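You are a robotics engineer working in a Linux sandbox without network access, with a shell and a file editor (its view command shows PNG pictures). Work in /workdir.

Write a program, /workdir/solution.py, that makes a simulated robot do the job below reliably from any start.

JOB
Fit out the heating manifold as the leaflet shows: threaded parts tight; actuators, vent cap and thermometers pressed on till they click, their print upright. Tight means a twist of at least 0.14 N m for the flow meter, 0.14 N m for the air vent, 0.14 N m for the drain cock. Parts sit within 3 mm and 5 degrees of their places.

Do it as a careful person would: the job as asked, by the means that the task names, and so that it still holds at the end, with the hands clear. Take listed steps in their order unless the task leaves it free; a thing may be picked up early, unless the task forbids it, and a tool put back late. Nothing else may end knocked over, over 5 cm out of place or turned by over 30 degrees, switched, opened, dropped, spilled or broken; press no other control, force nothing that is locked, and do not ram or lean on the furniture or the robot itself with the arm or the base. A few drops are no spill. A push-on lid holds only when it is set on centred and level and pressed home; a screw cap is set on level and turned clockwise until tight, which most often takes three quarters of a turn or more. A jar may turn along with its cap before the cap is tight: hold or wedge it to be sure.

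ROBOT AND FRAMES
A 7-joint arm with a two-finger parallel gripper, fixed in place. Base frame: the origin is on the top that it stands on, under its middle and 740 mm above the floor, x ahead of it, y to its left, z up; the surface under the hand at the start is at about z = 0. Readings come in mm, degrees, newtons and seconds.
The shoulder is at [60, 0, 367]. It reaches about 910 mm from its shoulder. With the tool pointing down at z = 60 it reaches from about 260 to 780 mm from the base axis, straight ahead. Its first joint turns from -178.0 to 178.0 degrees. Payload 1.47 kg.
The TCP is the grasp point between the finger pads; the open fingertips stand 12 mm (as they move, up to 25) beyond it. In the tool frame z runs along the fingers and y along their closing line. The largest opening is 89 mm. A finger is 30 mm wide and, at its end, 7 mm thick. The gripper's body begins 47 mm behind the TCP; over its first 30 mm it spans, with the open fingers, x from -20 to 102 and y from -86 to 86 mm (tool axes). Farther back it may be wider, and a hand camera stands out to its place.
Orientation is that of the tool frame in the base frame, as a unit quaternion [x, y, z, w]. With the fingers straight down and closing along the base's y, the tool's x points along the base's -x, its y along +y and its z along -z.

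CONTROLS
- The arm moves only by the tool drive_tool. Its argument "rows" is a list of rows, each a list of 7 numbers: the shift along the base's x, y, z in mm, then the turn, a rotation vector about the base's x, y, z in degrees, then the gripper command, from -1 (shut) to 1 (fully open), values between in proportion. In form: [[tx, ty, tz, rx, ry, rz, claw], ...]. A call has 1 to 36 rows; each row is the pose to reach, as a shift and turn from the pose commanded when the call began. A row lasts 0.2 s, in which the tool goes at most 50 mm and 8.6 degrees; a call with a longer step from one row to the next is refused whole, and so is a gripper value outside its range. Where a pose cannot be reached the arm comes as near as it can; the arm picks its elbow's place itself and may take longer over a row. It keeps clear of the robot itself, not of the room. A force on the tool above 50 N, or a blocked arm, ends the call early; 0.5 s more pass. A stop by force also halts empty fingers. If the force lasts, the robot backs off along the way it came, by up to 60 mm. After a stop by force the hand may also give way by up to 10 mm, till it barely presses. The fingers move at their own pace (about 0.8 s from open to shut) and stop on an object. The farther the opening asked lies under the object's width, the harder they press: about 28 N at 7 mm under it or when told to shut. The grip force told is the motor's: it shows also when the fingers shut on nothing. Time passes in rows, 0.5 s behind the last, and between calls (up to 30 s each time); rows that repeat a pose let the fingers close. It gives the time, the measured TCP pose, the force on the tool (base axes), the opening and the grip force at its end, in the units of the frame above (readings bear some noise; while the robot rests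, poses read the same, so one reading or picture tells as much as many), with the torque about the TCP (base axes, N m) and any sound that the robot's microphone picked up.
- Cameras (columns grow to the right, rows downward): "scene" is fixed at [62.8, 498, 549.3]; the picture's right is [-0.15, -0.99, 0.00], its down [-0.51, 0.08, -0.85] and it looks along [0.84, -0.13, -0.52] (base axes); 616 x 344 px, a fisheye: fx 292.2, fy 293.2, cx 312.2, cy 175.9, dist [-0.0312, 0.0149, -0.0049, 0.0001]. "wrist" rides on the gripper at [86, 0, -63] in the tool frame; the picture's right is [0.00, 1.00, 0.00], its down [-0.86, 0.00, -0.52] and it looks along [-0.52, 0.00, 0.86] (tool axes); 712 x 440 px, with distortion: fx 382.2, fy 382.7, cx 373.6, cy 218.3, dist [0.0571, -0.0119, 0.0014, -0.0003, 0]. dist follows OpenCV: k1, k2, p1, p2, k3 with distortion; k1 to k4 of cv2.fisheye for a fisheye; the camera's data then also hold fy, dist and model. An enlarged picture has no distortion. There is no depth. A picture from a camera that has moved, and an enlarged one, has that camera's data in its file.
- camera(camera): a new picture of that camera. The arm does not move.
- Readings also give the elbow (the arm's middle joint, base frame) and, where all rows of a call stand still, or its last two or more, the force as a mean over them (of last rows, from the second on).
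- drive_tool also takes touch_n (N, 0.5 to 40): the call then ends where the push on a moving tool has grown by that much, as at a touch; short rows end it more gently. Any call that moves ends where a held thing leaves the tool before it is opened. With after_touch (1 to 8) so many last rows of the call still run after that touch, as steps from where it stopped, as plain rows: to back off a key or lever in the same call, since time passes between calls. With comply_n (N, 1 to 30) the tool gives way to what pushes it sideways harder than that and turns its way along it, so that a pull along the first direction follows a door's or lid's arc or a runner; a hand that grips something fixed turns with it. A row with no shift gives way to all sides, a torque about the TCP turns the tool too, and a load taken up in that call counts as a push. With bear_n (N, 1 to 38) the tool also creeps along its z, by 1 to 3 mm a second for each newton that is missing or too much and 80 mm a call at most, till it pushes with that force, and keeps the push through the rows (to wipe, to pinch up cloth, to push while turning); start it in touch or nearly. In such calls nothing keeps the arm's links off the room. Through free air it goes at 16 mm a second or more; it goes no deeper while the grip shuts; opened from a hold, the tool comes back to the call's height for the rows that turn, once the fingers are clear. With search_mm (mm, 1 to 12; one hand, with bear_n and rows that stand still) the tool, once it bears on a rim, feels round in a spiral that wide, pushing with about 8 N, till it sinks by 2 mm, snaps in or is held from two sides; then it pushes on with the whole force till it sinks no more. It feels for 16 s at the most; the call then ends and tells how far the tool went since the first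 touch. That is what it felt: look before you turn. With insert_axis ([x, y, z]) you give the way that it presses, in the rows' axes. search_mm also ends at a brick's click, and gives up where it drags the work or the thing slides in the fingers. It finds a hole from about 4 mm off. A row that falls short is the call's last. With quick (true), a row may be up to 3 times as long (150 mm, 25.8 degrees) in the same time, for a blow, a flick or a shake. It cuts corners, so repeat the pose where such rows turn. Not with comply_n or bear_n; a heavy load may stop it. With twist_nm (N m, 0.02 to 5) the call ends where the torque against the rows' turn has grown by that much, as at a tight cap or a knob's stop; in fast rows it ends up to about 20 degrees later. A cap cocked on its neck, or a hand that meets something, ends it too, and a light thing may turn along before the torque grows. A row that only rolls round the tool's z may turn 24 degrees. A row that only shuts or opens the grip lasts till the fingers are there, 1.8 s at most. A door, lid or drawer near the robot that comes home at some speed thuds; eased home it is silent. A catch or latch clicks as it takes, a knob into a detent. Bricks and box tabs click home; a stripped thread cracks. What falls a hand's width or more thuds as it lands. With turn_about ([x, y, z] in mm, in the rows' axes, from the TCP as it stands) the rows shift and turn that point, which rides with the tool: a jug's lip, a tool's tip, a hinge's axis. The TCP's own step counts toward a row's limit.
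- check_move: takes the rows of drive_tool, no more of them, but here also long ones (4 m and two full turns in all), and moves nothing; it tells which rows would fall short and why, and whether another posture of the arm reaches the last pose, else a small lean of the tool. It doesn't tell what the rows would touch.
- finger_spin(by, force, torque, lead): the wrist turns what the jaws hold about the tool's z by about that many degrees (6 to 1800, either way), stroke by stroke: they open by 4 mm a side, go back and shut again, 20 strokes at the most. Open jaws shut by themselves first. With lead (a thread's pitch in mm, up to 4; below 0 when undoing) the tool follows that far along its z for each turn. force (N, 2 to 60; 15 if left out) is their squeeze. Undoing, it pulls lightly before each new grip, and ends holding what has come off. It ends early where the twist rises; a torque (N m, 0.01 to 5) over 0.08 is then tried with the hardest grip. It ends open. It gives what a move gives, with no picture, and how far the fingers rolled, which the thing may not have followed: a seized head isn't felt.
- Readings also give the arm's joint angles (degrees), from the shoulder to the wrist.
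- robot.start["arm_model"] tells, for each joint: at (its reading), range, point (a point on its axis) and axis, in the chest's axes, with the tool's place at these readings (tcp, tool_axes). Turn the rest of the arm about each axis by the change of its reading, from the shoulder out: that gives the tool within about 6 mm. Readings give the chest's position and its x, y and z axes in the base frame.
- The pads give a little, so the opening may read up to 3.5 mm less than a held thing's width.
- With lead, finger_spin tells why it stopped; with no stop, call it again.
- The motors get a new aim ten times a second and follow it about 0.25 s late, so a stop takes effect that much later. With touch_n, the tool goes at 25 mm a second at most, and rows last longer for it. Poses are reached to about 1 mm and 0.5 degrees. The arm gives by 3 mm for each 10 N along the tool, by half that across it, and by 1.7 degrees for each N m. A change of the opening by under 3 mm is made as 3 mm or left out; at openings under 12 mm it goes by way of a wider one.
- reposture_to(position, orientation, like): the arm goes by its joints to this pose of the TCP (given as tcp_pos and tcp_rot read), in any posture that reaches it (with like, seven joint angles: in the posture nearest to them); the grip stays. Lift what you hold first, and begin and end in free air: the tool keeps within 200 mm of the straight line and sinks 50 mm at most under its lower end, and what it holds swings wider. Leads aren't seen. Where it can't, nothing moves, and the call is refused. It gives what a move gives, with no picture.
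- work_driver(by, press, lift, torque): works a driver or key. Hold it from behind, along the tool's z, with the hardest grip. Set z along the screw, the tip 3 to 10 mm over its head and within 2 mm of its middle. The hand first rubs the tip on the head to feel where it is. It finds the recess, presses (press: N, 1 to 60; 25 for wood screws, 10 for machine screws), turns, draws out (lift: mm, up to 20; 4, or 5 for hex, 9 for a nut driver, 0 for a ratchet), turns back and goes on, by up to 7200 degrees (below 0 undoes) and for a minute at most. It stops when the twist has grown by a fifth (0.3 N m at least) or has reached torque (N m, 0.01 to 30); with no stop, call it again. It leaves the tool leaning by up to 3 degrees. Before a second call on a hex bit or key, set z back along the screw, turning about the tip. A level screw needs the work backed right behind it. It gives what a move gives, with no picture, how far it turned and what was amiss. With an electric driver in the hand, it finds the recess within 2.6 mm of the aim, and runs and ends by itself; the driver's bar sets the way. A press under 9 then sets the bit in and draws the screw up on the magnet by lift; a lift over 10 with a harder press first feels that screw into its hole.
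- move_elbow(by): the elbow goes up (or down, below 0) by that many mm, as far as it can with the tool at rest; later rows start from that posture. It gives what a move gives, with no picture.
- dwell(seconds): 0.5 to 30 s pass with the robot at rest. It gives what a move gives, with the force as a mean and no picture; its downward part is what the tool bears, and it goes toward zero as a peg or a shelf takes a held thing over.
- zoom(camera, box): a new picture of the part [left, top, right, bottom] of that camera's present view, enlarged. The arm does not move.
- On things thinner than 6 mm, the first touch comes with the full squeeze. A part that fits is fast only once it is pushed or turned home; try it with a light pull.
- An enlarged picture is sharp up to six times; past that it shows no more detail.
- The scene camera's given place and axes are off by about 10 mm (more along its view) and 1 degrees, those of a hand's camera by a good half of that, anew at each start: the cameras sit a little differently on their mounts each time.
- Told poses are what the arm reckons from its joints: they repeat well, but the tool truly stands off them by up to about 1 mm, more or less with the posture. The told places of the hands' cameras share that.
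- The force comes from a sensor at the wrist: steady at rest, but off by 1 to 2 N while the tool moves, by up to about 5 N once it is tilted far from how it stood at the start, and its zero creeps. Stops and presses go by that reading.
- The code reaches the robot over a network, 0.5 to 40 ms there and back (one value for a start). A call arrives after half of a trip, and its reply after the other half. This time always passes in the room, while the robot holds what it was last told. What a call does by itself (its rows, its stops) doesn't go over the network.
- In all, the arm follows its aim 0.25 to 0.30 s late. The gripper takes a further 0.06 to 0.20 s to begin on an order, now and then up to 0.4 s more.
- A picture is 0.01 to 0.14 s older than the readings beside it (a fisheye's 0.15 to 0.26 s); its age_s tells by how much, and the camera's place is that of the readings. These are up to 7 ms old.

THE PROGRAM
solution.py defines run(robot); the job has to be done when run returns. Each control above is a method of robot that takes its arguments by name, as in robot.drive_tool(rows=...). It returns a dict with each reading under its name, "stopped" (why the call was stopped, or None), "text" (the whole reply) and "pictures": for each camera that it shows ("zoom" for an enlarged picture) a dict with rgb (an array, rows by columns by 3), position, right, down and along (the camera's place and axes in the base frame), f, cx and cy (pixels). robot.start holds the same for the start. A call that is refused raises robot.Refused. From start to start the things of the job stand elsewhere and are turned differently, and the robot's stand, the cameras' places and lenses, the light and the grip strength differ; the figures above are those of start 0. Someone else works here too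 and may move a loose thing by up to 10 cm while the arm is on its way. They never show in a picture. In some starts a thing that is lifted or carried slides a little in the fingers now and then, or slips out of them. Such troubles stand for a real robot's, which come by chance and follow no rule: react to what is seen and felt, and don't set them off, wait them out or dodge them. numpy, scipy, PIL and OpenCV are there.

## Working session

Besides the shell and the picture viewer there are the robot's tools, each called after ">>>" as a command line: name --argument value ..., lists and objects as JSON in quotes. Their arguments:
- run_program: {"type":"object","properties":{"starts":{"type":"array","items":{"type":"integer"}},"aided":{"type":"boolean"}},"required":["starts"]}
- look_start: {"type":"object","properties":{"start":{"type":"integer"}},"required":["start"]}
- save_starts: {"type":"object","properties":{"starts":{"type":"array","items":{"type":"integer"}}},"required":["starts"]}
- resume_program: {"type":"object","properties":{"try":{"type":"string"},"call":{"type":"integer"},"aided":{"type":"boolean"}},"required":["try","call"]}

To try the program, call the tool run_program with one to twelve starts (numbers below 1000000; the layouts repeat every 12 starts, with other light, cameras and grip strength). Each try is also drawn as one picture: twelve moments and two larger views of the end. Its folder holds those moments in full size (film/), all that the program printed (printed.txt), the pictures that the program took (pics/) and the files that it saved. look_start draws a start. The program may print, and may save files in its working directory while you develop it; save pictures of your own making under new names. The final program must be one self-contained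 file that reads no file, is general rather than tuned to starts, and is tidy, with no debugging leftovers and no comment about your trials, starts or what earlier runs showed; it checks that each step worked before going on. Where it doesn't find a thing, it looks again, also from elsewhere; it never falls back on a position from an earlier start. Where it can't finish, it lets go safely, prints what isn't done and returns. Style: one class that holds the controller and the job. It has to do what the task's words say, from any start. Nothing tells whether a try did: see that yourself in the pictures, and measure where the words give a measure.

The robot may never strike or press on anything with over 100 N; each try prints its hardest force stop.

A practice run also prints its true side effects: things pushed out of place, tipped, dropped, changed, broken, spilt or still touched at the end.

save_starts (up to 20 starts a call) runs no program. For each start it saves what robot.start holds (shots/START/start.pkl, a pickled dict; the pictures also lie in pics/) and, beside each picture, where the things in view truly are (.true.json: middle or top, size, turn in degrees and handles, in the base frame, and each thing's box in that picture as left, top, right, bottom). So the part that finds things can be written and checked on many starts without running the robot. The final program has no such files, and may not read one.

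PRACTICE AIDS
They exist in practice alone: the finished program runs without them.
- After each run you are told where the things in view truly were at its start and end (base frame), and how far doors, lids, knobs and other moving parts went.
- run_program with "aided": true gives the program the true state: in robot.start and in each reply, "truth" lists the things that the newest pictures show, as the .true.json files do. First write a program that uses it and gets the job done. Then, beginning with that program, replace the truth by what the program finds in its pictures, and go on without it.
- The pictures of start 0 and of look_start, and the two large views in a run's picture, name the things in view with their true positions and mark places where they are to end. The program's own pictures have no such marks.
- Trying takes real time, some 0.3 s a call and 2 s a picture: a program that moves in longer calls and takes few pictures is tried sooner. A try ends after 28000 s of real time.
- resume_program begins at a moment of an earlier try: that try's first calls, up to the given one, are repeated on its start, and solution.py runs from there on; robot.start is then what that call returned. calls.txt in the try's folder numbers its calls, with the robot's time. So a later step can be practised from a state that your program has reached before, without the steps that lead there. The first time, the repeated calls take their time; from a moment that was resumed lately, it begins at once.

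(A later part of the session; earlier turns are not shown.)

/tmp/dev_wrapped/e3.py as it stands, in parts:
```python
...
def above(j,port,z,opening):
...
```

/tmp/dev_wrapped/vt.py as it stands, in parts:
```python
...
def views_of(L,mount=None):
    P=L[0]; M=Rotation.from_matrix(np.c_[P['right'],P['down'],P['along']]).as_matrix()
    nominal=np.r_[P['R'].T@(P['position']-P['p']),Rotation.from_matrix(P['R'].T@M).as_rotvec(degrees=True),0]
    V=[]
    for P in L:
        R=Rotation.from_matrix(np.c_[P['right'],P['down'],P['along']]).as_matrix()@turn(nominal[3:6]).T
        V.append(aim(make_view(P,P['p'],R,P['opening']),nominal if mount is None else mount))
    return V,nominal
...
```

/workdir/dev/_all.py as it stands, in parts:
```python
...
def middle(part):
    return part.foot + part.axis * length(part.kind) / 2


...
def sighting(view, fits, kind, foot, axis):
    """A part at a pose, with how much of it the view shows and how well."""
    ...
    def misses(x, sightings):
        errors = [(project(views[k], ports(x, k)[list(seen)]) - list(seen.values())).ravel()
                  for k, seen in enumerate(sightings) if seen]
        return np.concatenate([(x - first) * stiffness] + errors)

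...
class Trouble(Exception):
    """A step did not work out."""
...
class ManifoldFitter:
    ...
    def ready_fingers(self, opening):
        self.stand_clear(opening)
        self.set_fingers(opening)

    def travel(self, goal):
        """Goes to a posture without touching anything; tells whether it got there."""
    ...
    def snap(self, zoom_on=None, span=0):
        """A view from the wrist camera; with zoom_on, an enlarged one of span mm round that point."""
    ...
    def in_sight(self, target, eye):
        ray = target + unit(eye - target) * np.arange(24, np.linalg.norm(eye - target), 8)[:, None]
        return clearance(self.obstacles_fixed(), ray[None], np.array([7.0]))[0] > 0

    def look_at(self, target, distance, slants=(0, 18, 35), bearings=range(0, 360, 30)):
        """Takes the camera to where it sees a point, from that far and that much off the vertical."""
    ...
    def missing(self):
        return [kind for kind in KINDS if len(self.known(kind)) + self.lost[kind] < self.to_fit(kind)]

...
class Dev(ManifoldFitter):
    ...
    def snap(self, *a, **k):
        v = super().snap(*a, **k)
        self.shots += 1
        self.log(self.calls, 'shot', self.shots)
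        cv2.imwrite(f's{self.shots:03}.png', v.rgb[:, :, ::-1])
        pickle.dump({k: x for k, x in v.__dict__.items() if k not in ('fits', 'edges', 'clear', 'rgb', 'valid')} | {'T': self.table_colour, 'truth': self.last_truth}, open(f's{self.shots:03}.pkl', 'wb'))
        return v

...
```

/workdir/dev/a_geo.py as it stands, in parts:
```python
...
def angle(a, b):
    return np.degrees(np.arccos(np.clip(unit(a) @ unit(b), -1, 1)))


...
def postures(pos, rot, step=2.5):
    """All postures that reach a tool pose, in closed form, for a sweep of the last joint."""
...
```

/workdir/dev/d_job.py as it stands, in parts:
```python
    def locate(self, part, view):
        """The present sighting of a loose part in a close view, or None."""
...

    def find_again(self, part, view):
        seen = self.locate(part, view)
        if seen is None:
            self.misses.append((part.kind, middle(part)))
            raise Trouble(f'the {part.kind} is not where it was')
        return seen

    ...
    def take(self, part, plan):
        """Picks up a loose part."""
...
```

```bash
cd /workdir; sed -n 1,290p dev/c_job.py
```

```text
# ---------------------------------------------------------------- the job

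# The leaflet's order: each part with its port.
STEPS = ([('flow meter', port) for port in (1, 2, 3)] + [('lock ring', port) for port in (1, 2, 3)]
         + [('drain cock', 5), ('air vent', 0), ('vent cap', 0)]
         + [('valve insert', port) for port in (6, 7, 8)] + [('actuator', port) for port in (6, 7, 8)]
         + [('blue thermometer', 9), ('red thermometer', 4)])

# Heights of the part's foot above its port: where it is clear of what stands there, where it begins to go in
# (pushed with the force start, it sinks at least that far below this rim) and where it is home.  The fingertips,
# opened by straddle, press on the part at the height top.
FITS = {
    'flow meter': Record(clear=0, rim=0, start=7, sinks=0, home=-9, top=61, straddle=0, finish='screw'),
    'drain cock': Record(clear=0, rim=0, start=7, sinks=0, home=-9, top=55, straddle=0, finish='screw'),
    'air vent': Record(clear=0, rim=0, start=7, sinks=0, home=-9, top=63, straddle=0, finish='screw'),
    'lock ring': Record(clear=52, rim=20, start=14, sinks=-8, home=8, top=14, straddle=19, finish='press'),
    'valve insert': Record(clear=0, rim=0, start=14, sinks=0, home=-15, top=25, straddle=8, finish='press'),
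    'vent cap': Record(clear=54, rim=54, start=10, sinks=3, home=46, top=14, straddle=0, finish='click'),
    'actuator': Record(clear=14, rim=0, start=14, sinks=4, home=-10, top=53, straddle=0, finish='click'),
    'blue thermometer': Record(clear=0, rim=0, start=14, sinks=4, home=-16, top=29, straddle=0, finish='dial'),
    'red thermometer': Record(clear=0, rim=0, start=14, sinks=4, home=-16, top=29, straddle=0, finish='dial'),
}
# Where a port is felt for, across and along the fingers' closing line.
PROBES = [(0, 0), (2.5, 0), (-2.5, 0), (0, 2), (0, -2), (5, 0), (-5, 0), (2.5, 2), (-2.5, -2), (2.5, -2), (-2.5, 2),
          (7.5, 0), (-7.5, 0)]
THREAD_LEAD = 1.5
TIGHT = 0.14


class Trouble(Exception):
    """A step did not work out."""


class Hopeless(Trouble):
    """Trying a step again would not help."""


class ManifoldFitter:
    """The arm's controller and the job."""

    def __init__(self, robot):
        self.robot = robot
        self.state = robot.start
        self.opening = FULL_OPENING
        self.held = None
        self.random = np.random.default_rng(0)
        self.room = ROBOT_STAND
        self.keep_out = [box([0, 0, 140], [2000, 2000, 150])]
        self.holders, self.loose, self.fitted = [], [], []
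        self.misses, self.blanks, self.barred = [], [], []
        self.steps = [Record(kind=kind, port=port, part=None, sure=False, problem='not begun') for kind, port in STEPS]
        self.clicks, self.lost = 0, dict.fromkeys(KINDS, 0)
        self.manifold = self.table_colour = None
        picture = self.lens = robot.start['pictures']['wrist']
        self.camera_rot = self.rot.T @ camera_axes(picture)
        self.mount = np.r_[(picture['position'] - self.pos) @ self.rot, turn_between(np.eye(3), self.camera_rot), 0]

    # ------------------------------------------------------------ readings

    def call(self, control, **arguments):
        reply = getattr(self.robot, control)(**arguments)
        if 'tcp_pos' in reply:
            self.state = reply
        self.clicks += any(word in str(reply.get('heard')) for word in ('snap', 'click'))
        return reply

    @property
    def pos(self):
        return np.array(self.state['tcp_pos'], float)

    @property
    def rot(self):
        return Rotation.from_quat(self.state['tcp_rot']).as_matrix()

    @property
    def joints(self):
        return np.array(self.state['joint angles'], float)

    @property
    def force(self):
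        return np.array(self.state['wrist_force'], float)

    @property
    def claw(self):
        return float(np.clip(2 * self.opening / FULL_OPENING - 1, -1, 1))

    # ------------------------------------------------------------ moving

    def obstacles(self, but=None):
        parts = [part for part in self.loose + self.fitted if part is not but]
        return np.array(self.room + self.keep_out + [solid for part in parts for solid in part_solids(part)])

    def surroundings(self, but=None):
        return np.vstack([self.obstacles(but), TABLE_TOP])

    def hand(self):
        spheres = hand_spheres(round(self.state['opening']))
        return spheres if self.held is None else np.vstack([spheres, held_spheres(self.held)])

    def set_fingers(self, opening):
        self.opening = opening
        return self.nudge()

    def nudge(self, shift=0 * Z, swing=0 * Z, step=40, arc=8, settle=0, **options):
        """Shifts and turns the tool evenly, then stands still for settle rows."""
        count = int(np.clip(np.ceil(max(np.linalg.norm(shift) / step, np.linalg.norm(swing) / arc)), 1, 36 - settle))
        rows = [[*(np.r_[shift, swing] * min(k / count, 1)).tolist(), self.claw] for k in range(1, count + settle + 1)]
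        return self.call('drive_tool', rows=rows, **options)

    def drive(self, pos, rot=None, pivot=None, **options):
        """Moves the tool so that it, or a pivot that rides with it, goes in a straight line."""
        rot = self.rot if rot is None else rot
        if pivot is not None:
            options['turn_about'] = (pivot - self.pos).tolist()
            pos = pos + (rot @ self.rot.T - np.eye(3)) @ (pivot - self.pos)
        return self.nudge(pos - self.pos, turn_between(self.rot, rot), **options)

    def orbit(self, pivot, degrees, sink=0, **options):
        """Turns the tool anticlockwise about an upright axis."""
        return self.nudge(-Z * sink, Z * degrees, turn_about=(pivot - self.pos).tolist(), **options)

    def push(self, force, floor):
        """Presses down in small steps, yielding sideways, up to a force, a height or a click; gives the height."""
        rest, given, clicks = self.force, np.zeros(3), self.clicks
        for _ in range(60):
            load = self.force - rest
            if load[2] > force - 1.5 or self.pos[2] < floor or self.clicks > clicks:
                break
            shift = np.r_[0.1 * load[:2], -np.clip(0.3 * (min(force, 24) - load[2]), 0.7, 2)]
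            given += shift
            if self.nudge(shift)['stopped']:
                return self.pos[2]
        height = self.pos[2]
        self.nudge(-given * [1, 1, 0] + 0.36 * Z * (self.force - rest)[2])
        return height

    def can_drive(self, poses):
        """Whether the arm would follow tool poses from where it stands; if not, its posture is avoided from now on."""
        rows = [[*(pos - self.pos).tolist(), *turn_between(self.rot, rot).tolist(), self.claw] for pos, rot in poses]
        short = 'would fall short' in self.call('check_move', rows=rows)
        self.barred += [self.joints] * short
        return not short

    def arm_gaps(self, q, solids, hand):
        """How much room the arm has in each posture; next to one that has failed, it has none."""
        return np.min([arm_clearance(solids, q, hand)] + [3 * np.abs(q - barred).max(1) - 20
                                                          for barred in self.barred], 0)

    def leg_test(self, goal, margin):
        """A test for straight joint moves on the way to goal; the margin shrinks next to an end with less room."""
        start, solids, hand = self.joints, self.surroundings(), self.hand()

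        def gaps(q):
            tool = carry_spheres(hand, *link_frames(q)[3])
            return np.c_[clearance(solids, tool, hand[:, 3]), self.arm_gaps(q, solids, hand)]

        ends = np.maximum(gaps(np.array([start, goal])) - 2, [[4, -np.inf], [4, 4]])

        def free_at(q):
            eased = [gap + 0.6 * np.abs(q - end).max(1, keepdims=True) for gap, end in zip(ends, (start, goal))]
            return (gaps(q) > np.minimum(margin, np.minimum(*eased))).all()

        return lambda a, b: all(free_at(np.linspace(a, b, 2 + int(np.abs(b - a).max() / step))) for step in (7, 1))

    def safest_track(self, start, end, depth):
        """Points of a way across the bench that keeps off its edges and off all that a falling part could get into.

        It stays within depth behind the manifold's middle, if it can.
        """
        grid = np.mgrid[-375:401:25, -600:601:25, 0:1].reshape(3, -1).T
        cells = np.vstack([start, end, carried(self.manifold, grid)[0]]) * [1, 1, 0]
        x, y, _ = np.vstack([np.zeros((2, 3)), grid]).T
        room = clearance(self.obstacles(), cells[:, None] + 70 * Z, np.zeros(1), 150)
        room = np.min([room, x + 340, 570 - np.abs(y)], 0)
        beyond_reach = np.maximum(0, np.abs(np.linalg.norm(cells - SHOULDER * [1, 1, 0], axis=1) - 490) - 220)
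        hazard = 1 + 12 * np.exp(-(room.clip(0) / 45) ** 2) + 0.1 * beyond_reach + 30 * (x > depth) * (np.abs(y) < 260)
        apart = cdist(cells, cells) + 0.01
        links = np.where(apart < 57, apart * (hazard + hazard[:, None]), 0)
        before = dijkstra(links, indices=1, return_predecessors=True)[1]
        track = [0]
        while before[track[-1]] >= 0:
            track.append(before[track[-1]])
        return cells[track + [1]]

    def low_route(self, goal, margin, depth):
        """Postures that carry the held part to goal close above open table, where a slip does least harm, or None.

        It takes the safest track within depth or, with no depth, the straight one.
        """
        start, hand, free = self.joints, self.hand(), self.leg_test(goal, margin)
        load = held_spheres(self.held)[:, :3].mean(0)
        track = np.array([pos + rot @ load for rot, pos in zip(*link_frames(np.array([start, goal]))[3])])
        track = self.safest_track(*track, depth) if depth else track
        gone = np.r_[0, np.linalg.norm(np.diff(track, axis=0), axis=1).cumsum()]
        stations = []
        for share in np.linspace(0, 1, 2 + int(max(gone[-1] / 75, np.abs(goal - start).max() / 35)))[1:-1]:
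            q = start + (goal - start) * share
            rot = link_frames(q)[3][0]
            pos = [np.interp(share * gone[-1], gone, values) for values in track.T] - rot @ load
            choices = [follow(q, pos + Z * (height - lowest(hand, rot, pos)), rot)
                       for height in (22, 36, 54, 80, 115, 155)]
            stations.append([q for q in choices if q is not None and min(abs(q[1]), abs(q[5])) > 4 and free(q, q)])
        stations.append([goal])

        def onward(q, ahead):
            for skipped, choices in enumerate(ahead[:3]):
                for k, choice in enumerate(choices):
                    if choice is not None and np.abs(choice - q).max() < 75 and free(q, choice):
                        rest = onward(choice, ahead[skipped + 1:])
                        if rest or choice is goal:
                            return [choice] + (rest or [])
                        choices[k] = None
            return None

        return onward(start, stations)

    def route(self, goal, margin):
        """Postures to pass on the way to goal, with straight joint moves between them, or None."""
        start, free = self.joints, self.leg_test(goal, margin)

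        def lifted(q, by, back=0):
            rot, pos = link_frames(q)[3]
            higher = follow(q, pos + Z * by - rot[:, 2] * back, rot)
            return q if higher is None else higher

        ways = [[]]
        for by in (60, 130, 220):
            a, b = lifted(start, by), lifted(goal, by)
            ways += [[lifted((start + goal) / 2, by)], [a], [b], [a, b]]
        for way in ways:
            if all(free(a, b) for a, b in zip([start] + way, way + [goal])):
                return way + [goal]
        trees = [[[end]] + [[end, q] for q in (lifted(end, 60), lifted(end, 0, 50), lifted(end, 40, 90))
                            if free(end, q)]
                 for end in (start, goal)]
        for attempt in range(500):
            near, far = trees[attempt % 2], trees[1 - attempt % 2]
            aim = start + (goal - start) * self.random.random() + self.random.normal(0, 12 + attempt / 12, 7)
            branch = min(near, key=lambda way: np.linalg.norm(way[-1] - aim))
            aim = np.clip(aim, JOINT_LOW, JOINT_HIGH)
            aim = branch[-1] + (aim - branch[-1]) * min(1, 45 / np.abs(aim - branch[-1]).max())
            if not free(branch[-1], aim):
                continue
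            near.append(branch + [aim])
            other = min(far, key=lambda way: np.linalg.norm(way[-1] - aim))
            if free(aim, other[-1]):
                way = near[-1] + other[::-1]
                way = way[::-1] if attempt % 2 else way
                short, at = [], 0
                while at < len(way) - 1:
                    at = next(k for k in range(len(way) - 1, at, -1) if k == at + 1 or free(way[at], way[k]))
                    short.append(way[at])
                return short
        return None

    def swing_to(self, goal, halvings=5):
        """Moves by the joints in legs so short that the arm takes the straight way; tells whether it got there."""
        start = self.joints
        path = link_frames(np.linspace(start, goal, 9))[3][1]
        if (np.linalg.norm(path - np.linspace(path[0], path[-1], 9), axis=1).max() < 90
                and path[:, 2].min() > path[[0, -1], 2].min() - 25):
            rot, pos = link_frames(goal)[3]
            try:
                reply = self.call('reposture_to', position=pos.tolist(), like=goal.tolist(),
                                  orientation=Rotation.from_matrix(rot).as_quat().tolist())
                if reply['stopped']:
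                    raise Trouble('a move was stopped: ' + reply['stopped'])
                self.expect_hold()
                return True
            except self.robot.Refused:
                if np.abs(goal - start).max() < 15 or not halvings:
                    self.barred.append(goal)
                    return False
        return bool(halvings) and self.swing_to((start + goal) / 2, halvings - 1) and self.swing_to(goal, halvings - 1)

    def stand_clear(self, opening=None):
        """Backs off gently if the hand has too little room for a swift move, or for going to another opening."""
        solids, hand, pos, rot = self.surroundings(), self.hand(), self.pos, self.rot
        widths = [] if opening is None else np.linspace(self.state['opening'], opening, 4)
        wanted = np.vstack([hand] + [hand_spheres(round(width)) for width in widths])

        def merit(way):
            return (sweep_gap(solids, wanted, rot, pos + way, 0 * Z) - 0.02 * np.linalg.norm(way)
                    + 4 * sweep_gap(solids, hand, rot, pos + 0.15 * way, 0.85 * way, 6))

        if sweep_gap(solids, wanted, rot, pos, 0 * Z) < 7:
            asides = [0 * Z] + [20 * heading(way) for way in range(0, 360, 45)]
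            ways = [Z * up - rot[:, 2] * back + aside for up, back in product((0, 25, 55), repeat=2)
```

```bash
cd /workdir; sed -n 290,540p dev/c_job.py; cat dev/z_dev.py dev/off.py dev/e5.py
```

```text
            ways = [Z * up - rot[:, 2] * back + aside for up, back in product((0, 25, 55), repeat=2)
                    for aside in asides]
            self.nudge(max(ways, key=merit), step=5, touch_n=8)

    def ready_fingers(self, opening):
        self.stand_clear(opening)
        self.set_fingers(opening)

    def travel(self, goal):
        """Goes to a posture without touching anything; tells whether it got there."""
        planners = [(self.low_route, margin, depth) for depth in (400, 110, None) for margin in (15, 11) if self.held]
        planners += [(self.route, margin) for margin in (22, 18, 14, 9, 9, 9)]
        for _ in range(3):
            self.stand_clear()
            way = next(filter(None, (planner(goal, *terms) for planner, *terms in planners)), None)
            if way is None:
                break
            if all(self.swing_to(q) for q in way):
                return True
        self.barred.append(goal)
        return False

    def best_postures(self, pos, rot, solids, hand, margin=10, loaded_at=None):
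        """Clear postures for a tool pose with their costs, the handiest first; a load should not have far to go."""
        q = postures(pos, rot)
        if not len(q):
            return []
        cost = awkwardness(q) + np.abs(0.12 * (q - self.joints) if loaded_at is None else 0.3 * (q - loaded_at)).sum(1)
        order = np.argsort(cost)[:60:2]
        gap = self.arm_gaps(q[order], solids, hand)
        cost = cost[order] + 1.5 * np.maximum(0, 30 - gap)
        return [(cost[k], q[order[k]]) for k in np.argsort(cost) if gap[k] > margin]

    def reach(self, pos, rot, ways, solids, hand, loaded_at):
        """Cost and postures for a tool pose and its shifts by each of ways, or None."""
        solids = np.vstack([solids, TABLE_TOP])
        ranked = self.best_postures(pos, rot, solids, hand, 6, loaded_at)
        for cost, q in ranked[:3] + ranked[3::4]:
            others = [follow(q, pos + way, rot) for way in ways]
            if all(other is not None for other in others):
                if self.arm_gaps(np.array([q] + others), solids, hand).min() > 6:
                    return cost, [q] + others
        return None

    # ------------------------------------------------------------ looking

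    def snap(self, zoom_on=None, span=0):
        """A view from the wrist camera; with zoom_on, an enlarged one of span mm round that point."""
        if zoom_on is None:
            picture = self.call('camera', camera='wrist')['pictures']['wrist']
        else:
            plain = self.lens
            local = (zoom_on - self.pos - self.rot @ self.mount[:3]) @ self.rot @ turn(self.mount[3:6])
            size = np.array(plain['rgb'].shape[1::-1])
            half = np.minimum(size / size[1] * max(plain['f'] * span / 2 / local[2], 38), size / 2 - 1)
            centre = np.clip(local[:2] / local[2] * plain['f'] + (plain['cx'], plain['cy']), half, size - half - 1)
            frame = np.r_[centre - half, centre + half].astype(int).tolist()
            picture = self.call('zoom', camera='wrist', box=frame)['pictures']['zoom']
        tool_rot = camera_axes(picture) @ self.camera_rot.T
        view = aim(make_view(picture, self.pos, tool_rot, self.state['opening']), self.mount)
        return view if self.table_colour is None else develop(view, self.table_colour, self.holders)

    def in_sight(self, target, eye):
        ray = target + unit(eye - target) * np.arange(24, np.linalg.norm(eye - target), 8)[:, None]
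        return clearance(self.obstacles_fixed(), ray[None], np.array([7.0]))[0] > 0

    def look_at(self, target, distance, slants=(0, 18, 35), bearings=range(0, 360, 30)):
        """Takes the camera to where it sees a point, from that far and that much off the vertical."""
        solids, hand = self.obstacles(), self.hand()
        sight = turn(self.mount[3:6]) @ unit([0, -0.12, 1])
        upright = np.degrees(np.arctan2(-sight[0], sight[2]))
        options = []
        for rank, slant in enumerate(slants):
            for yaw in bearings:
                rot = tool_down(yaw, upright - slant)
                pos = target - rot @ (self.mount[:3] + sight * distance)
                if (self.in_sight(target, pos + rot @ self.mount[:3])
                        and sweep_gap(np.vstack([solids, TABLE_TOP]), hand, rot, pos, 0 * Z, 25) > 18):
                    options += [(cost + 25 * rank, q) for cost, q in self.best_postures(pos, rot, solids, hand, 15)[:1]]
        for _, q in sorted(options, key=lambda option: option[0])[:4]:
            if self.travel(q):
                return self.snap()
        return None

    def open_ground(self, view, level=0):
        """Mask of the pixels in which a view shows the bench's top with nothing fixed above a level before it."""
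        top = carried(self.manifold, np.array([[x, y, 0] for x in (-375, 410) for y in (-600, 600)]))[0]
        hulls = [hull for hull in map(corners, self.obstacles_fixed()) if hull[:, 2].max() > level]
        return view.clear & cover(view, [top]) & ~cover(view, hulls)

    def obstacles_fixed(self):
        return self.room + [solid for part in self.fitted for solid in part_solids(part)]

    def note_parts(self, view):
        """Brings the list of loose parts up to date with a view; gives the mask of the ground that it shows."""
        ground = self.open_ground(view)
        fits = view.fits * ground
        for part in list(self.loose):
            now = sighting(view, fits, part.kind, part.foot, part.axis)
            if now.shown > 0.6 and now.match < -0.2:
                self.loose = [other for other in self.loose if other is not part]
        for part in find_parts(view, fits, [kind for kind in KINDS if self.to_fit(kind)]):
            part.trust = part.shown ** 2 * (part.outline + part.match) / np.linalg.norm(view.place - part.foot) ** 0.5
            same = [other for other in self.loose if overlap(part, other)]
            if all(part.trust > 0.8 * other.trust for other in same):
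                self.loose = [other for other in self.loose if not overlap(part, other)] + [part]
        return ground

    def to_fit(self, kind):
        """How many parts of a kind are still to be fitted."""
        return sum(step[0] == kind for step in STEPS) - sum(part.kind == kind for part in self.fitted)

    def misses_at(self, part):
        """How often a grasp has failed where a part seems to be."""
        return sum(kind == part.kind and np.linalg.norm(place - middle(part)) < 12 for kind, place in self.misses)

    def known(self, kind):
        return [part for part in self.loose if part.kind == kind and self.misses_at(part) < 3]

    def missing(self):
        return [kind for kind in KINDS if len(self.known(kind)) + self.lost[kind] < self.to_fit(kind)]

    def unexplained(self, view):
        """What a view shows on the table and on the low things on it, but for the loose parts that are known."""
        parts = [corners(solid) for part in self.loose for solid in part_solids(part)]
        brackets = cover(view, map(corners, bracket_solids(self.manifold))) & (view.fits[STEEL] > 0)
        return masked(view, self.open_ground(view, 17) & ~cover(view, parts) & ~brackets)

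    def examine(self, kind, point):
        """Looks at a spot from three sides and notes the part there, however it lies; tells whether there is one."""
        views = [self.look_at(point, 190, (25, 15, 35, 5), side + np.array([0, 30, -30]))
                 or self.look_at(point, 290, (25, 40, 10, 55), side + np.array([0, 25, -25, 50, -50]))
                 for side in (0, 120, 240)]
        views = [self.unexplained(view) for view in views if view is not None]
        part = find_stray(views, kind, point) if views else None
        if part is None or part.worth < 0.42:
            self.blanks.append(point)
            return False
        rest = min(KINDS[kind].rests, key=lambda tilt: abs(tilt - part.tilt))
        part.examined, part.trust = True, 1
        part.stray = abs(rest - part.tilt) > 6 or underside(kind, part.foot, part.axis) > 2.5
        if not part.stray:
            (part.foot,), (part.axis,) = resting(kind, rest, np.array([[*middle(part)[:2], bearing(part.axis)]]))
            part.tilt, part.trust = rest, 0.1
        self.loose.append(part)
        return True

    def look_for_strays(self, kind, views):
        """Examines the spots at which the views show something most like a missing part."""
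        leads, tried = [], []
        for view in map(self.unexplained, views):
            for point in unproject(view, marks(view, view.fits, kind)[:6], 20):
                part = find_stray([view], kind, point)
                before = sum(np.linalg.norm(point - blank) < 15 for blank in self.blanks)
                leads += [(part.worth - before, point)] * int(part.worth > 0.2 and before < 2)
        for _, point in sorted(leads, key=lambda lead: -lead[0]):
            if kind in self.missing() and len(tried) < 5 and all(np.linalg.norm(point - other) > 30 for other in tried):
                tried.append(point)
                self.examine(kind, point)

    def search(self, kinds, near=None, views=()):
        """Looks over the bench, then again from closer and other sides, until no part of these kinds is missing."""
        def lacking():
            return [kind for kind in self.missing() if kind in kinds]

        def left_out_by(view):
            shown = cv2.erode(self.note_parts(view).astype(np.float32), np.ones((5, 5)))
            shown[:25] = shown[-25:] = shown[:, :25] = shown[:, -25:] = 0
            return unseen[(sample(shown, project(view, unseen)[None])[0] < 0.5)
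                          | (np.linalg.norm(unseen - view.place, axis=1) > 1.4 * distance)] if len(unseen) else unseen

        cells = carried(self.manifold, np.mgrid[-350:390:20, -580:581:20, 12:13].reshape(3, -1).T)[0]
        cells = cells[clearance(self.room, cells[:, None], np.array([6.0])) > 0]
        centre = self.manifold * [1, 1, 0] if near is None else near
        for distance, slants in ((440, (0, 18, 35, -18)), (300, (22, -15, 40, 0))):
            unseen, views = cells, list(views)
            for view in views:
                unseen = left_out_by(view)
            for _ in range(16):
                if not lacking() or len(unseen) < 3:
                    break
                crowd = np.exp(-(np.linalg.norm(unseen[:, None] - unseen, axis=2) / (0.3 * distance)) ** 2).sum(1)
                target = unseen[(crowd * np.exp(-np.linalg.norm(unseen - centre, axis=1) / 250)).argmax()]
                view = self.look_at(target, distance, slants)
                unseen = unseen[np.linalg.norm(unseen - target, axis=1) > 50]
                if view is not None:
                    unseen = left_out_by(view)
                    views.append(view)
            if lacking():
                views += filter(None, [self.look_at(place, 250, (0, 10)) for place in self.hiding_places()])
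            for kind in lacking():
                self.look_for_strays(kind, views)
            views = ()
        for kind in lacking():
            self.lost[kind] = self.to_fit(kind) - len(self.known(kind))

    def hiding_places(self):
        """The holders, and the two halves of the channel between the bars."""
        channel = carried(self.manifold, np.array([[0, 85, 15], [0, -85, 15]]))[0]
        return [holder[:3] for holder in self.holders] + list(channel)

    def survey(self):
        """Finds the manifold, calibrates the camera on its ports, and finds what else is on the bench."""
        self.drive(self.pos * [1, 1, 0] + Z * 400)
        views, place = [], None
        for radius, pitch in ((370, 28), (430, 10)):
            for direction in (45, 15, -15, -45, -75, 75, -110, -140):
                if place is not None:
                    break
                pos = SHOULDER * [1, 1, 0] + heading(direction) * radius + Z * 400
                ranked = self.best_postures(pos, tool_down(direction - 90, pitch), self.obstacles(), self.hand())
                if any(self.travel(q) for _, q in ranked[:3]):
                    views.append(self.snap())
                    self.table_colour = np.median(np.vstack([brownish(view.rgb) for view in views]), 0)
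                    place = find_manifold(develop(views[-1], self.table_colour))
        if place is None:
            raise Trouble('the manifold was not found')
        self.room = self.room + bench_solids(place)
        centre = place * [1, 1, 0] + Z * 70
        for side in (90, -90, 0, 180):
            views.append(self.look_at(centre, 400, (25, 15, 35), place[2] + side + np.array([0, 25, -25])))
        views = [view for view in views if view is not None]
        self.table_colour = np.median(np.vstack([brownish(view.rgb) for view in views]), 0)
        views = [develop(view, self.table_colour) for view in views]
        self.mount, self.manifold, _ = calibrate(views, self.mount, place)
        leaflet = find_leaflet(views, self.manifold)
        if leaflet is None:
            raise Trouble('the leaflet was not found')
        self.room = ROBOT_STAND + bench_solids(self.manifold) + manifold_solids(self.manifold) + leaflet_solids(leaflet)
        self.keep_out = [box([0, 0, 30], [2000, 2000, 35])]
        for end, sides in ((-80, (0, 90, 180, 270)), (80, (270, 180, 90, 0))):
            target = carried(self.manifold, np.array([[20, end, 70]]))[0, 0]
            views += [self.look_at(target, 220, (24, 12), place[2] + side + np.array([0, 20, -20, 40, -40]))
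                      for side in sides]
        views = [view for view in views if view is not None]
        self.mount, self.manifold, agreeing = calibrate(views, self.mount, self.manifold)
        if agreeing < 20:
            raise Trouble('the camera could not be calibrated on the manifold')
        self.room = ROBOT_STAND + bench_solids(self.manifold) + manifold_solids(self.manifold) + leaflet_solids(leaflet)
        bare = [masked(view, self.open_ground(view)) for view in views]
        self.holders = [holder_solid(holder, self.manifold) for holder in find_holders(bare, self.manifold)]
        self.room += self.holders
        self.search(KINDS, views=views)
        self.keep_out = []

    def port(self, number):
        return carried(self.manifold, PORTS[number][0][None])[0, 0]



import pickle, os, time, traceback
np.set_printoptions(precision=1, suppress=True, linewidth=200)


class Dev(ManifoldFitter):
    def __init__(self, robot, resume=None):
        self.calls, self.shots, self.logf, self.truth = 0, 0, open('log.txt', 'w'), {}
        if resume:
            self.__dict__.update(pickle.load(open(f'/workdir/runs/{resume[0]}/ck{resume[1]}.pkl', 'rb')))
            self.robot, self.state = robot, robot.start
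            self.__dict__.setdefault('blanks', []); self.__dict__.setdefault('lost', dict.fromkeys(KINDS, 0))
            self.room = ROBOT_STAND + self.room[len(ROBOT_STAND):]
        else:
            super().__init__(robot)

    def log(self, *a):
        print(*a, file=self.logf, flush=True)

    def call(self, control, **a):
        brief = {k: v for k, v in a.items() if k not in ('rows', 'like', 'turn_about', 'orientation', 'position', 'camera', 'box')}
        if 'rows' in a:
            brief['n'], brief['last'] = len(a['rows']), np.round(a['rows'][-1], 1).tolist()
        try:
            r = super().call(control, **a)
        except self.robot.Refused as e:
            self.log(self.calls, control, brief, 'REFUSED', e, self.joints, np.round(a.get('like', 0), 1), np.round(a.get('position', 0)))
            raise
        self.calls += 1
        extra = [l for l in r['text'].split('\n') if not l.startswith(('clock', 'tcp_', 'wrist_force', 'torque:', 'opening', 'finger_force', 'joint angles', 'elbow', 'chest', 'truth', 'joints allow', 'stops so far', 'stopped in', 'mean force'))]
        if control == 'check_move' and 'would fall short' in r:
            self.log(self.calls, 'SHORT', self.joints, r['text'])
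        if control == 'reposture_to':
            brief = self.joints.round().astype(int)
        if 'tcp_pos' in r and control not in ('camera', 'zoom'):
            self.log(self.calls, f"t={r['clock']:.0f}", control[:5], brief, 'p', self.pos, 'F', r['wrist_force'], 'T', r['torque'], 'w', r['opening'], 'g', r['finger_force'], '|', r['stopped'] or '', ' '.join(extra)[:400])
        if control in ('camera', 'zoom'):
            self.last_truth = r.get('truth') or []
        for t in r.get('truth') or []:
            self.truth[t['name'], round(t['centre'][0] / 8), round(t['centre'][1] / 8)] = t
        if control in ('camera', 'zoom') and getattr(self, 'watch', None):
            T = [t for t in r.get('truth') or [] if self.watch in t['name']]
            if T:
                t = min(T, key=lambda t: np.linalg.norm(np.array(t['centre']) - self.pos))
                self.log('   TRUE', {k: v for k, v in t.items() if k not in ('box', 'name')})
        return r

    def snap(self, *a, **k):
        v = super().snap(*a, **k)
        self.shots += 1
        self.log(self.calls, 'shot', self.shots)
        cv2.imwrite(f's{self.shots:03}.png', v.rgb[:, :, ::-1])
        pickle.dump({k: x for k, x in v.__dict__.items() if k not in ('fits', 'edges', 'clear', 'rgb', 'valid')} | {'T': self.table_colour, 'truth': self.last_truth}, open(f's{self.shots:03}.pkl', 'wb'))
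        return v

    def check(self, note=''):
        pickle.dump({k: v for k, v in self.__dict__.items() if k not in ('robot', 'logf')} | {'steps': [Record(**{**vars(s), 'problem': s.problem and str(s.problem)}) for s in self.steps]}, open(f'ck{self.calls}.pkl', 'wb'))
        self.log('CHECK', self.calls, note)

    def nearest_truth(self, kind, near):
        T = [t for t in self.state.get('truth') or [] if kind in t['name']]
        return min(T, key=lambda t: np.linalg.norm(np.array(t['centre']) - near), default=None)

    def fit(self, step):
        self.check(f'{step.kind} {step.port}')
        self.watch = step.kind
        try:
            super().fit(step)
        except Exception as e:
            self.log('TROUBLE', e, '' if isinstance(e, (Trouble, self.robot.Refused)) else 'BUG ' + traceback.format_exc())
            raise

    def make_room(self):
        self.check('make_room')
        self.log('LOOSE', [(p.kind, middle(p).round().tolist(), p.tilt) for p in self.loose])
        try:
            super().make_room()
        except Exception as e:
            self.log('TROUBLE', e, '' if isinstance(e, (Trouble, self.robot.Refused)) else 'BUG ' + traceback.format_exc())
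            raise

    def take(self, part, plan):
        self.watch = part.kind
        self.log('TAKE', part.kind, middle(part), part.axis * 10, 'lean', plan.hold.lean, plan.hold.flip, 'cost', round(plan.cost))
        super().take(part, plan)

    def locate(self, part, view):
        seen = super().locate(part, view)
        self.log('   SEEN', seen and (middle(seen), round(seen.outline, 2)))
        return seen

    def examine(self, kind, point):
        self.watch = kind
        found = super().examine(kind, point)
        self.log('EXAMINE', kind, point, found and (middle(self.loose[-1]), round(self.loose[-1].tilt), bool(self.loose[-1].stray), round(self.loose[-1].worth, 2)))
        return found

    def orient(self, cap):
        self.watch = cap.kind
        super().orient(cap)
        self.log('ORIENT', middle(cap), cap.axis * 10, cap.examined)

    def drag(self, part):
        self.log('DRAG', part.kind, middle(part))
        return super().drag(part)

    def bring_over(self, target):
        place = super().bring_over(target)
        if place is not None and self.state.get('truth') is not None and False:
            frame = self.rot @ self.held.rot.T
            guess = self.pos - frame @ self.held.pos + frame[:, 2] * length(self.held.kind) / 2
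            self.snap(guess, length(self.held.kind) + 45)
            self.log('   HOLD guess', guess)
        return place

    def set_in(self, step):
        self.check('set_in')
        super().set_in(step)

    def recover(self):
        self.log('RECOVER')
        try:
            super().recover()
        except Exception as e:
            self.log('TROUBLE in recover', e, '' if isinstance(e, (Trouble, self.robot.Refused)) else 'BUG ' + traceback.format_exc())
            raise


_print = print
def print(*a, **k):
    if k or not a or str(a[0]) != 'setback:':
        _print(*a, **k)
import sys,os; sys.path.insert(0,'/workdir/dev'); from tile import tile
_src=''.join(open(f'/workdir/dev/{f}.py').read() for f in ('a_geo','b_vis','b_grip','c_job','d_job','z_dev')); open('/workdir/dev/_all.py','w').write(_src)
exec(compile(_src,'/workdir/dev/_all.py','exec'))
import glob
def rundir(p): return sorted(glob.glob('/workdir/runs/'+p+'*'))[-1]
def offline(run,call):
    j=Dev.__new__(Dev); j.state={'joint angles':[34.7,3.6,7.3,113,-.5,63.4,-137.8],'opening':88.9}
    j.__dict__.update(keep_out=[],misses=[],barred=[],clicks=0,blanks=[],lost=dict.fromkeys(KINDS,0))
    j.__dict__.update(pickle.load(open(f'{rundir(run)}/ck{call}.pkl','rb'))); j.logf=sys.stdout; j.room=ROBOT_STAND+j.room[len(ROBOT_STAND):]
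    return j
def shot(run,i,holders=()):
    d=pickle.load(open(f'{rundir(run)}/s{i:03}.pkl','rb')); v=Record(**d); v.rgb=cv2.imread(f'{rundir(run)}/s{i:03}.png')[:,:,::-1].copy()
    v.valid=np.ones(v.rgb.shape[:2],bool); v.valid[[0,-1]]=v.valid[:,[0,-1]]=False
    return develop(v,d['T'],holders)


def run(robot):
    Dev(robot).work()
```

```bash
cd /workdir; python3 - <<'E'
s=open('dev/d_job.py').read()
a=s.index('    def find_again(self, part, view):'); b=s.index('    def take(self, part, plan):')
s=s[:a]+'''    def views_of(self, part):
        """Close views of a loose part: from above, then from two sides, where the light may be better."""
        yield self.look_at(middle(part), 190, (0, 12, 25))
        for side in (0, 180):
            yield self.look_at(middle(part), 190, (30, 40, 20), range(side, side + 180, 30))

    def find_again(self, part, views):
        """The first sighting of a loose part in a series of views, which are only taken while it is missing."""
        seen = part
        for view in filter(None, views):
            seen = self.locate(part, view)
            if seen or part.kind not in self.missing():
                break
        if seen is None:
            self.misses.append((part.kind, middle(part)))
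            raise Trouble(f'the {part.kind} is not where it was')
        return seen

    def approach(self, part, plan):
        """Takes the hand to just before a grasp and gives the part's last sighting.

        A glancing view only tells whether the part is still there; its place then comes from a view from above.
        """
        def arrive():
            if np.abs(self.joints - plan.postures[1]).max() > 3 and not self.travel(plan.postures[1]):
                raise Trouble(f'there is no free way to the {part.kind}')

        self.ready_fingers(plan.opening)
        eye = plan.pos + plan.back + plan.rot @ self.mount[:3]
        hidden, glancing = not self.in_sight(middle(part), eye), angle(eye - middle(part), Z) > 50
        if hidden or glancing:
            part = self.find_again(part, self.views_of(part))
        arrive()
        seen = part if hidden else self.find_again(part, chain([self.snap()], self.views_of(part)))
        arrive()
        if glancing and np.linalg.norm(middle(seen) - middle(part)) < 10:
            seen.foot, seen.axis, seen.tilt = part.foot, part.axis, part.tilt
        return seen

'''+s[b:]
open('dev/d_job.py','w').write(s)
E
grep -n "^from itertools\|^import\|^from" dev/a_geo.py; ./rs 052 637; ls runs | tail -3; grep -n CHECK runs/052*/log.txt | tail -4
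```

```text
7:from functools import lru_cache
8:from itertools import chain, product
9:from types import SimpleNamespace as Record
11:import cv2
12:import numpy as np
13:from scipy.optimize import least_squares
14:from scipy.sparse.csgraph import dijkstra
15:from scipy.spatial.distance import cdist
16:from scipy.spatial.transform import Rotation
051_start112
051_start113
052_start113
1160:CHECK 950 vent cap 0
1197:CHECK 970 vent cap 0
1421:CHECK 1112 vent cap 0
1620:CHECK 1246 vent cap 0
```

```bash
cd /workdir; grep -n CHECK runs/052*/log.txt | head -30; grep -n "CHECK 637" -A3 runs/052*/log.txt | cut -c1-200; sed -n 636,640p runs/052*/calls.txt
```

```text
33:CHECK 32 make_room
57:CHECK 53 flow meter 1
74:CHECK 65 set_in
149:CHECK 142 flow meter 2
162:CHECK 152 set_in
234:CHECK 226 flow meter 3
267:CHECK 253 set_in
338:CHECK 326 lock ring 1
350:CHECK 335 set_in
379:CHECK 365 lock ring 2
392:CHECK 375 set_in
444:CHECK 428 lock ring 3
459:CHECK 439 set_in
482:CHECK 463 drain cock 5
494:CHECK 473 set_in
569:CHECK 550 air vent 0
586:CHECK 562 set_in
660:CHECK 637 vent cap 0
695:CHECK 656 vent cap 0
729:CHECK 674 vent cap 0
955:CHECK 817 vent cap 0
1160:CHECK 950 vent cap 0
1197:CHECK 970 vent cap 0
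1421:CHECK 1112 vent cap 0
1620:CHECK 1246 vent cap 0
660:CHECK 637 vent cap 0
661-638 t=1154 repos [  7  16   1 122   6  48  24] p [528.9  77.6 184.6] F [0.5, -0.4, 1.6] T [0.05, 0.02, -0.01] w 0.0 g 22.0 |  
662-639 t=1155 repos [30 49  4 82 13 58 50] p [540.1 367.6 101.8] F [0.3, -0.1, 1.9] T [-0.02, -0.07, 0.0] w 0.0 g 22.4 |  
663-   TRUE {'centre': [529.0, 373.0, 7.0], 'size': [15.0, 15.0, 14.0], 'yaw': 31.0, 'tilt': 0, 'foot_top_z': [0.0, 14.0]}
636 1151.2 s drive_tool
637 1152.0 s drive_tool
638 1153.7 s reposture_to
639 1155.4 s reposture_to
640 1155.4 s camera
```

>>> resume_program --try "052_start113" --call 637

```text
start 113: the program ran to its end; ended at 2543 s after 977 calls; force stops 1, the hardest at 52 N; side effects: none; picture: runs/053_start113/film.png
truly, at the start (base frame, mm): lock ring middle [269.0, 282.0, 7.0], turned -160.0 degrees; valve insert middle [472.0, -24.0, 15.0], turned 9.0 degrees; lock ring middle [747.0, 136.0, 7.0], turned 47.0 degrees; valve insert middle [323.0, -263.0, 15.0], turned -137.0 degrees; lock ring middle [767.0, 422.0, 7.0], turned -94.0 degrees; valve insert middle [286.0, -354.0, 15.0], turned 116.0 degrees; flow meter middle [591.0, 319.0, 11.0], turned 139.0 degrees; valve actuator middle [312.0, -179.0, 20.0], turned -21.0 degrees; flow meter middle [613.0, 487.0, 11.0], turned 139.0 degrees; valve actuator middle [227.0, -242.0, 20.0], turned 48.0 degrees; flow meter middle [501.0, 270.0, 11.0], turned 47.0 degrees; valve actuator middle [150.0, -428.0, 20.0], turned -144.0 degrees; red thermometer middle [37.0, -252.0, 15.0], turned 98.0 degrees; blue thermometer middle [172.0, -314.0, 15.0], turned -55.0 degrees; air vent middle [483.0, 111.0, 17.0], turned 125.0 degrees; drain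 cock middle [432.0, 421.0, 14.0], turned -76.0 degrees
truly, at the end (base frame, mm): lock ring middle [477.0, 32.0, 83.0], turned 155.0 degrees; valve insert middle [472.0, -24.0, 15.0], turned 9.0 degrees; lock ring middle [392.0, -53.0, 83.0], turned 40.0 degrees; lock ring middle [435.0, -10.0, 83.0], turned -164.0 degrees; flow meter middle [434.0, -10.0, 90.0], turned 83.0 degrees; valve actuator middle [312.0, -179.0, 20.0], turned -21.0 degrees; flow meter middle [477.0, 32.0, 90.0], turned 85.0 degrees; valve actuator middle [324.0, 15.0, 89.0], turned 90.0 degrees; flow meter middle [392.0, -52.0, 90.0], turned 41.0 degrees; valve actuator middle [366.0, 58.0, 89.0], turned 90.0 degrees; red thermometer middle [519.0, 75.0, 73.0], turned -135.0 degrees; blue thermometer middle [451.0, 143.0, 73.0], turned -135.0 degrees; air vent middle [349.0, -95.0, 91.0], turned -124.0 degrees; vent cap middle [349.0, -95.0, 121.0], turned -15.0 degrees; drain cock middle [281.0, -27.0, 87.0], turned 84.0 degrees; meter holder middle [651.0, 247.0, 6.0], turned -135.0 degrees
not done: valve insert at port 8: the fingers did not get round the valve insert
not done: actuator at port 8: the part under it is not fitted
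15 of 17 parts fitted and checked
```

```bash
cd /workdir; grep -n "CHECK\|TROUBLE\|TAKE" runs/053*/log.txt | cut -c1-160 | head -50
```

```text
1:CHECK 637 vent cap 0
16:TAKE vent cap [528.7 373.6   7. ] [ 0.  0. 10.] lean 0 0 cost 8
30:TROUBLE the fingers did not get round the vent cap 
33:CHECK 663 vent cap 0
47:TAKE vent cap [528.5 372.8   7. ] [ 0.  0. 10.] lean 0 0 cost 8
52:TROUBLE the vent cap is not where it was 
55:CHECK 679 vent cap 0
69:TAKE vent cap [592.1 333.    7. ] [ 0.  0. 10.] lean 0 0 cost 8
83:CHECK 703 set_in
111:CHECK 732 valve insert 6
112:TAKE valve insert [ 324.4 -261.9   14.5] [ 0.  0. 10.] lean 15 0 cost 7
124:CHECK 743 set_in
182:CHECK 802 valve insert 7
183:TAKE valve insert [ 286.7 -352.9   14.5] [ 0.  0. 10.] lean 30 0 cost 4
199:CHECK 816 set_in
239:CHECK 857 valve insert 8
240:TAKE valve insert [472.1 -23.3  14.5] [ 0.  0. 10.] lean 0 0 cost 49
253:TROUBLE the fingers did not get round the valve insert 
257:CHECK 871 valve insert 8
258:TAKE valve insert [473.  -23.6  14.5] [ 0.  0. 10.] lean 0 0 cost 43
269:TROUBLE the fingers did not get round the valve insert 
273:CHECK 883 valve insert 8
283:TAKE valve insert [473.3 -23.8  14.5] [-0.  0. 10.] lean 0 0 cost 40
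293:TROUBLE the fingers did not get round the valve insert 
447:CHECK 1042 valve insert 8
605:TAKE valve insert [473.1 -23.7  14.5] [ 0.  0. 10.] lean 0 0 cost 42
616:TROUBLE the fingers did not get round the valve insert 
620:CHECK 1201 valve insert 8
621:TAKE valve insert [473.3 -23.9  14.5] [ 0.  0. 10.] lean 0 0 cost 40
632:TROUBLE the fingers did not get round the valve insert 
636:CHECK 1213 valve insert 8
646:TAKE valve insert [473.1 -23.6  14.5] [-0.  0. 10.] lean 0 0 cost 43
656:TROUBLE the fingers did not get round the valve insert 
660:CHECK 1232 valve insert 8
810:TAKE valve insert [472.2 -24.1  14.5] [ 0.  0. 10.] lean 0 0 cost 44
820:TROUBLE the fingers did not get round the valve insert 
824:CHECK 1382 valve insert 8
825:TAKE valve insert [473.1 -23.8  14.5] [ 0.  0. 10.] lean 0 0 cost 41
836:TROUBLE the fingers did not get round the valve insert 
840:CHECK 1394 actuator 6
841:TAKE actuator [ 228.  -242.2   20. ] [-6.8 -7.3  0. ] lean 55 0 cost 22
852:CHECK 1404 set_in
880:CHECK 1433 actuator 7
881:TAKE actuator [ 149.8 -428.8   20. ] [8.1 5.9 0. ] lean 55 0 cost 8
893:CHECK 1444 set_in
922:CHECK 1474 blue thermometer 9
923:TAKE blue thermometer [ 172.5 -315.    14.5] [ 0.  0. 10.] lean 0 0 cost 0
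935:CHECK 1485 set_in
994:CHECK 1546 red thermometer 4
995:TAKE red thermometer [  37.  -252.9   14.5] [ 0.  0. 10.] lean 0 0 cost 0
```

```bash
cd /workdir; sed -n '16,31p;240,256p' runs/053*/log.txt | cut -c1-260
```

```text
TAKE vent cap [528.7 373.6   7. ] [ 0.  0. 10.] lean 0 0 cost 8
651 t=1166 drive {'n': 1, 'last': [0.0, 0.0, 0.0, 0.0, 0.0, 0.0, -0.4]} p [533.7 360.7 102.6] F [0.3, -0.3, 1.4] T [-0.02, -0.01, -0.01] w 26.8 g 0.1 |  
652 t=1168 repos [40 42 -1 96  1 42 38] p [528.6 373.8  98.6] F [0.3, 0.1, 1.1] T [0.0, 0.01, -0.01] w 26.8 g 0.0 |  
653 shot 38
   SEEN None
654 t=1170 repos [ 40  31  -1 116  -4  21  13] p [504.  358.7 117.8] F [0.5, 0.2, 1.8] T [-0.04, 0.07, -0.01] w 26.8 g 0.0 |  
655 shot 39
   SEEN (array([528.5, 372.8,   7. ]), np.float64(0.69))
656 t=1171 repos [40 42 -1 96  2 42 38] p [529.2 373.7  99.4] F [0.5, -0.3, 1.3] T [0.05, 0.04, 0.0] w 26.8 g 0.0 |  
658 t=1172 drive {'n': 1, 'last': [-0.7, -0.9, -14.8, -0.2, 0.0, 0.1, -0.4]} p [528.6 372.3  84.5] F [0.3, -0.3, 1.3] T [0.06, 0.02, -0.01] w 26.8 g 0.1 |  
659 t=1175 drive {'touch_n': 5, 'n': 12, 'last': [-0.1, 0.5, -55.9, 0.2, 0.2, 0.0, -0.4]} p [527.6 373.1  28.2] F [0.5, -0.3, 1.5] T [0.04, 0.04, 0.0] w 26.8 g 0.0 |  
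660 t=1176 drive {'n': 1, 'last': [0.0, 0.0, 0.0, 0.0, 0.0, 0.0, -1.0]} p [527.6 373.1  28.2] F [0.4, -0.2, 1.5] T [0.04, 0.03, -0.01] w 0.0 g 22.6 |  
661 t=1177 drive {'n': 1, 'last': [0.0, 0.0, 0.0, 0.0, 0.0, 0.0, -0.4]} p [527.5 373.1  28.2] F [0.5, -0.3, 1.4] T [0.06, 0.04, -0.01] w 26.8 g 0.1 |  
662 t=1179 drive {'n': 5, 'last': [-0.0, -0.0, 70.0, 0.0, 0.0, 0.0, -0.4]} p [527.5 372.4  98.1] F [0.3, -0.4, 1.2] T [0.06, 0.02, -0.01] w 26.8 g 0.0 |  
TROUBLE the fingers did not get round the vent cap 
RECOVER
TAKE valve insert [472.1 -23.3  14.5] [ 0.  0. 10.] lean 0 0 cost 49
858 t=1388 drive {'n': 1, 'last': [0.0, 0.0, 0.0, 0.0, 0.0, 0.0, -0.4]} p [366.9  57.4 157.2] F [0.3, -0.2, 1.0] T [0.05, 0.02, 0.01] w 28.3 g 0.1 |  
859 t=1390 repos [ 19  -7 -25 143   0  48 -58] p [424.7 -32.4 215. ] F [0.1, -0.1, 1.2] T [0.01, -0.02, 0.0] w 28.3 g 0.1 |  
860 t=1392 repos [ -17   20   -2  131   35   43 -138] p [472.8 -74.5 115.8] F [0.3, -0.4, 1.4] T [-0.04, 0.03, 0.02] w 28.3 g 0.1 |  
861 shot 62
   SEEN (array([473. , -23.6,  14.5]), np.float64(0.92))
862 t=1394 repos [  -1   15   -2  141    1   25 -139] p [471.5 -23.  110. ] F [0.4, -0.4, 1.1] T [0.07, 0.03, 0.01] w 28.3 g 0.1 |  
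863 t=1395 drive {'touch_n': 8, 'n': 4, 'last': [20.0, 0.0, 0.0, 0.0, 0.0, 0.0, -0.4]} p [492.5 -23.  109.6] F [0.2, -0.3, 1.3] T [0.06, 0.0, 0.01] w 28.3 g 0.0 |  
864 t=1396 repos [  -1   15   -2  141    1   25 -139] p [472.6 -23.5 110.3] F [0.3, -0.2, 1.3] T [0.04, 0.02, 0.01] w 28.3 g 0.0 |  
866 t=1397 drive {'n': 1, 'last': [0.4, -0.1, -14.2, -0.0, -0.1, -0.1, -0.4]} p [472.5 -23.6  95.5] F [0.1, -0.7, 0.9] T [0.12, 0.0, 0.01] w 28.3 g 0.0 |  
867 t=1400 drive {'touch_n': 5, 'n': 12, 'last': [0.5, 0.0, -55.4, -0.0, -0.1, -0.1, -0.4]} p [474.1 -23.4  44.2] F [0.4, -0.4, 2.0] T [0.06, 0.05, 0.01] w 28.3 g 0.0 | stopped in row 12: the force on the tool changed by as much as was asked; the commanded pos
868 t=1401 drive {'n': 1, 'last': [0.0, 0.0, 0.0, 0.0, 0.0, 0.0, -0.4]} p [473.3 -23.8  44.3] F [1.6, -0.6, 1.3] T [0.08, 0.12, 0.0] w 28.3 g 0.1 |  
869 t=1402 drive {'n': 5, 'last': [-0.0, -0.0, 70.0, 0.0, 0.0, 0.0, -0.4]} p [472.7 -23.2 114.2] F [0.2, -0.3, 1.3] T [0.06, 0.01, 0.0] w 28.3 g 0.1 |  
TROUBLE the fingers did not get round the valve insert 
RECOVER
870 t=1404 dwell {'seconds': 1} p [472.7 -23.2 113.9] F [0.2, -0.3, 1.2] T [0.06, 0.0, 0.01] w 28.3 g 0.1 |  
871 t=1406 drive {'touch_n': 20, 'n': 9, 'last': [-0.0, -0.1, 45.0, 0.0, 0.0, 0.0, -0.4]} p [472.3 -23.3 159.2] F [0.1, -0.3, 1.3] T [0.05, -0.01, 0.01] w 28.3 g 0.0 |  
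```

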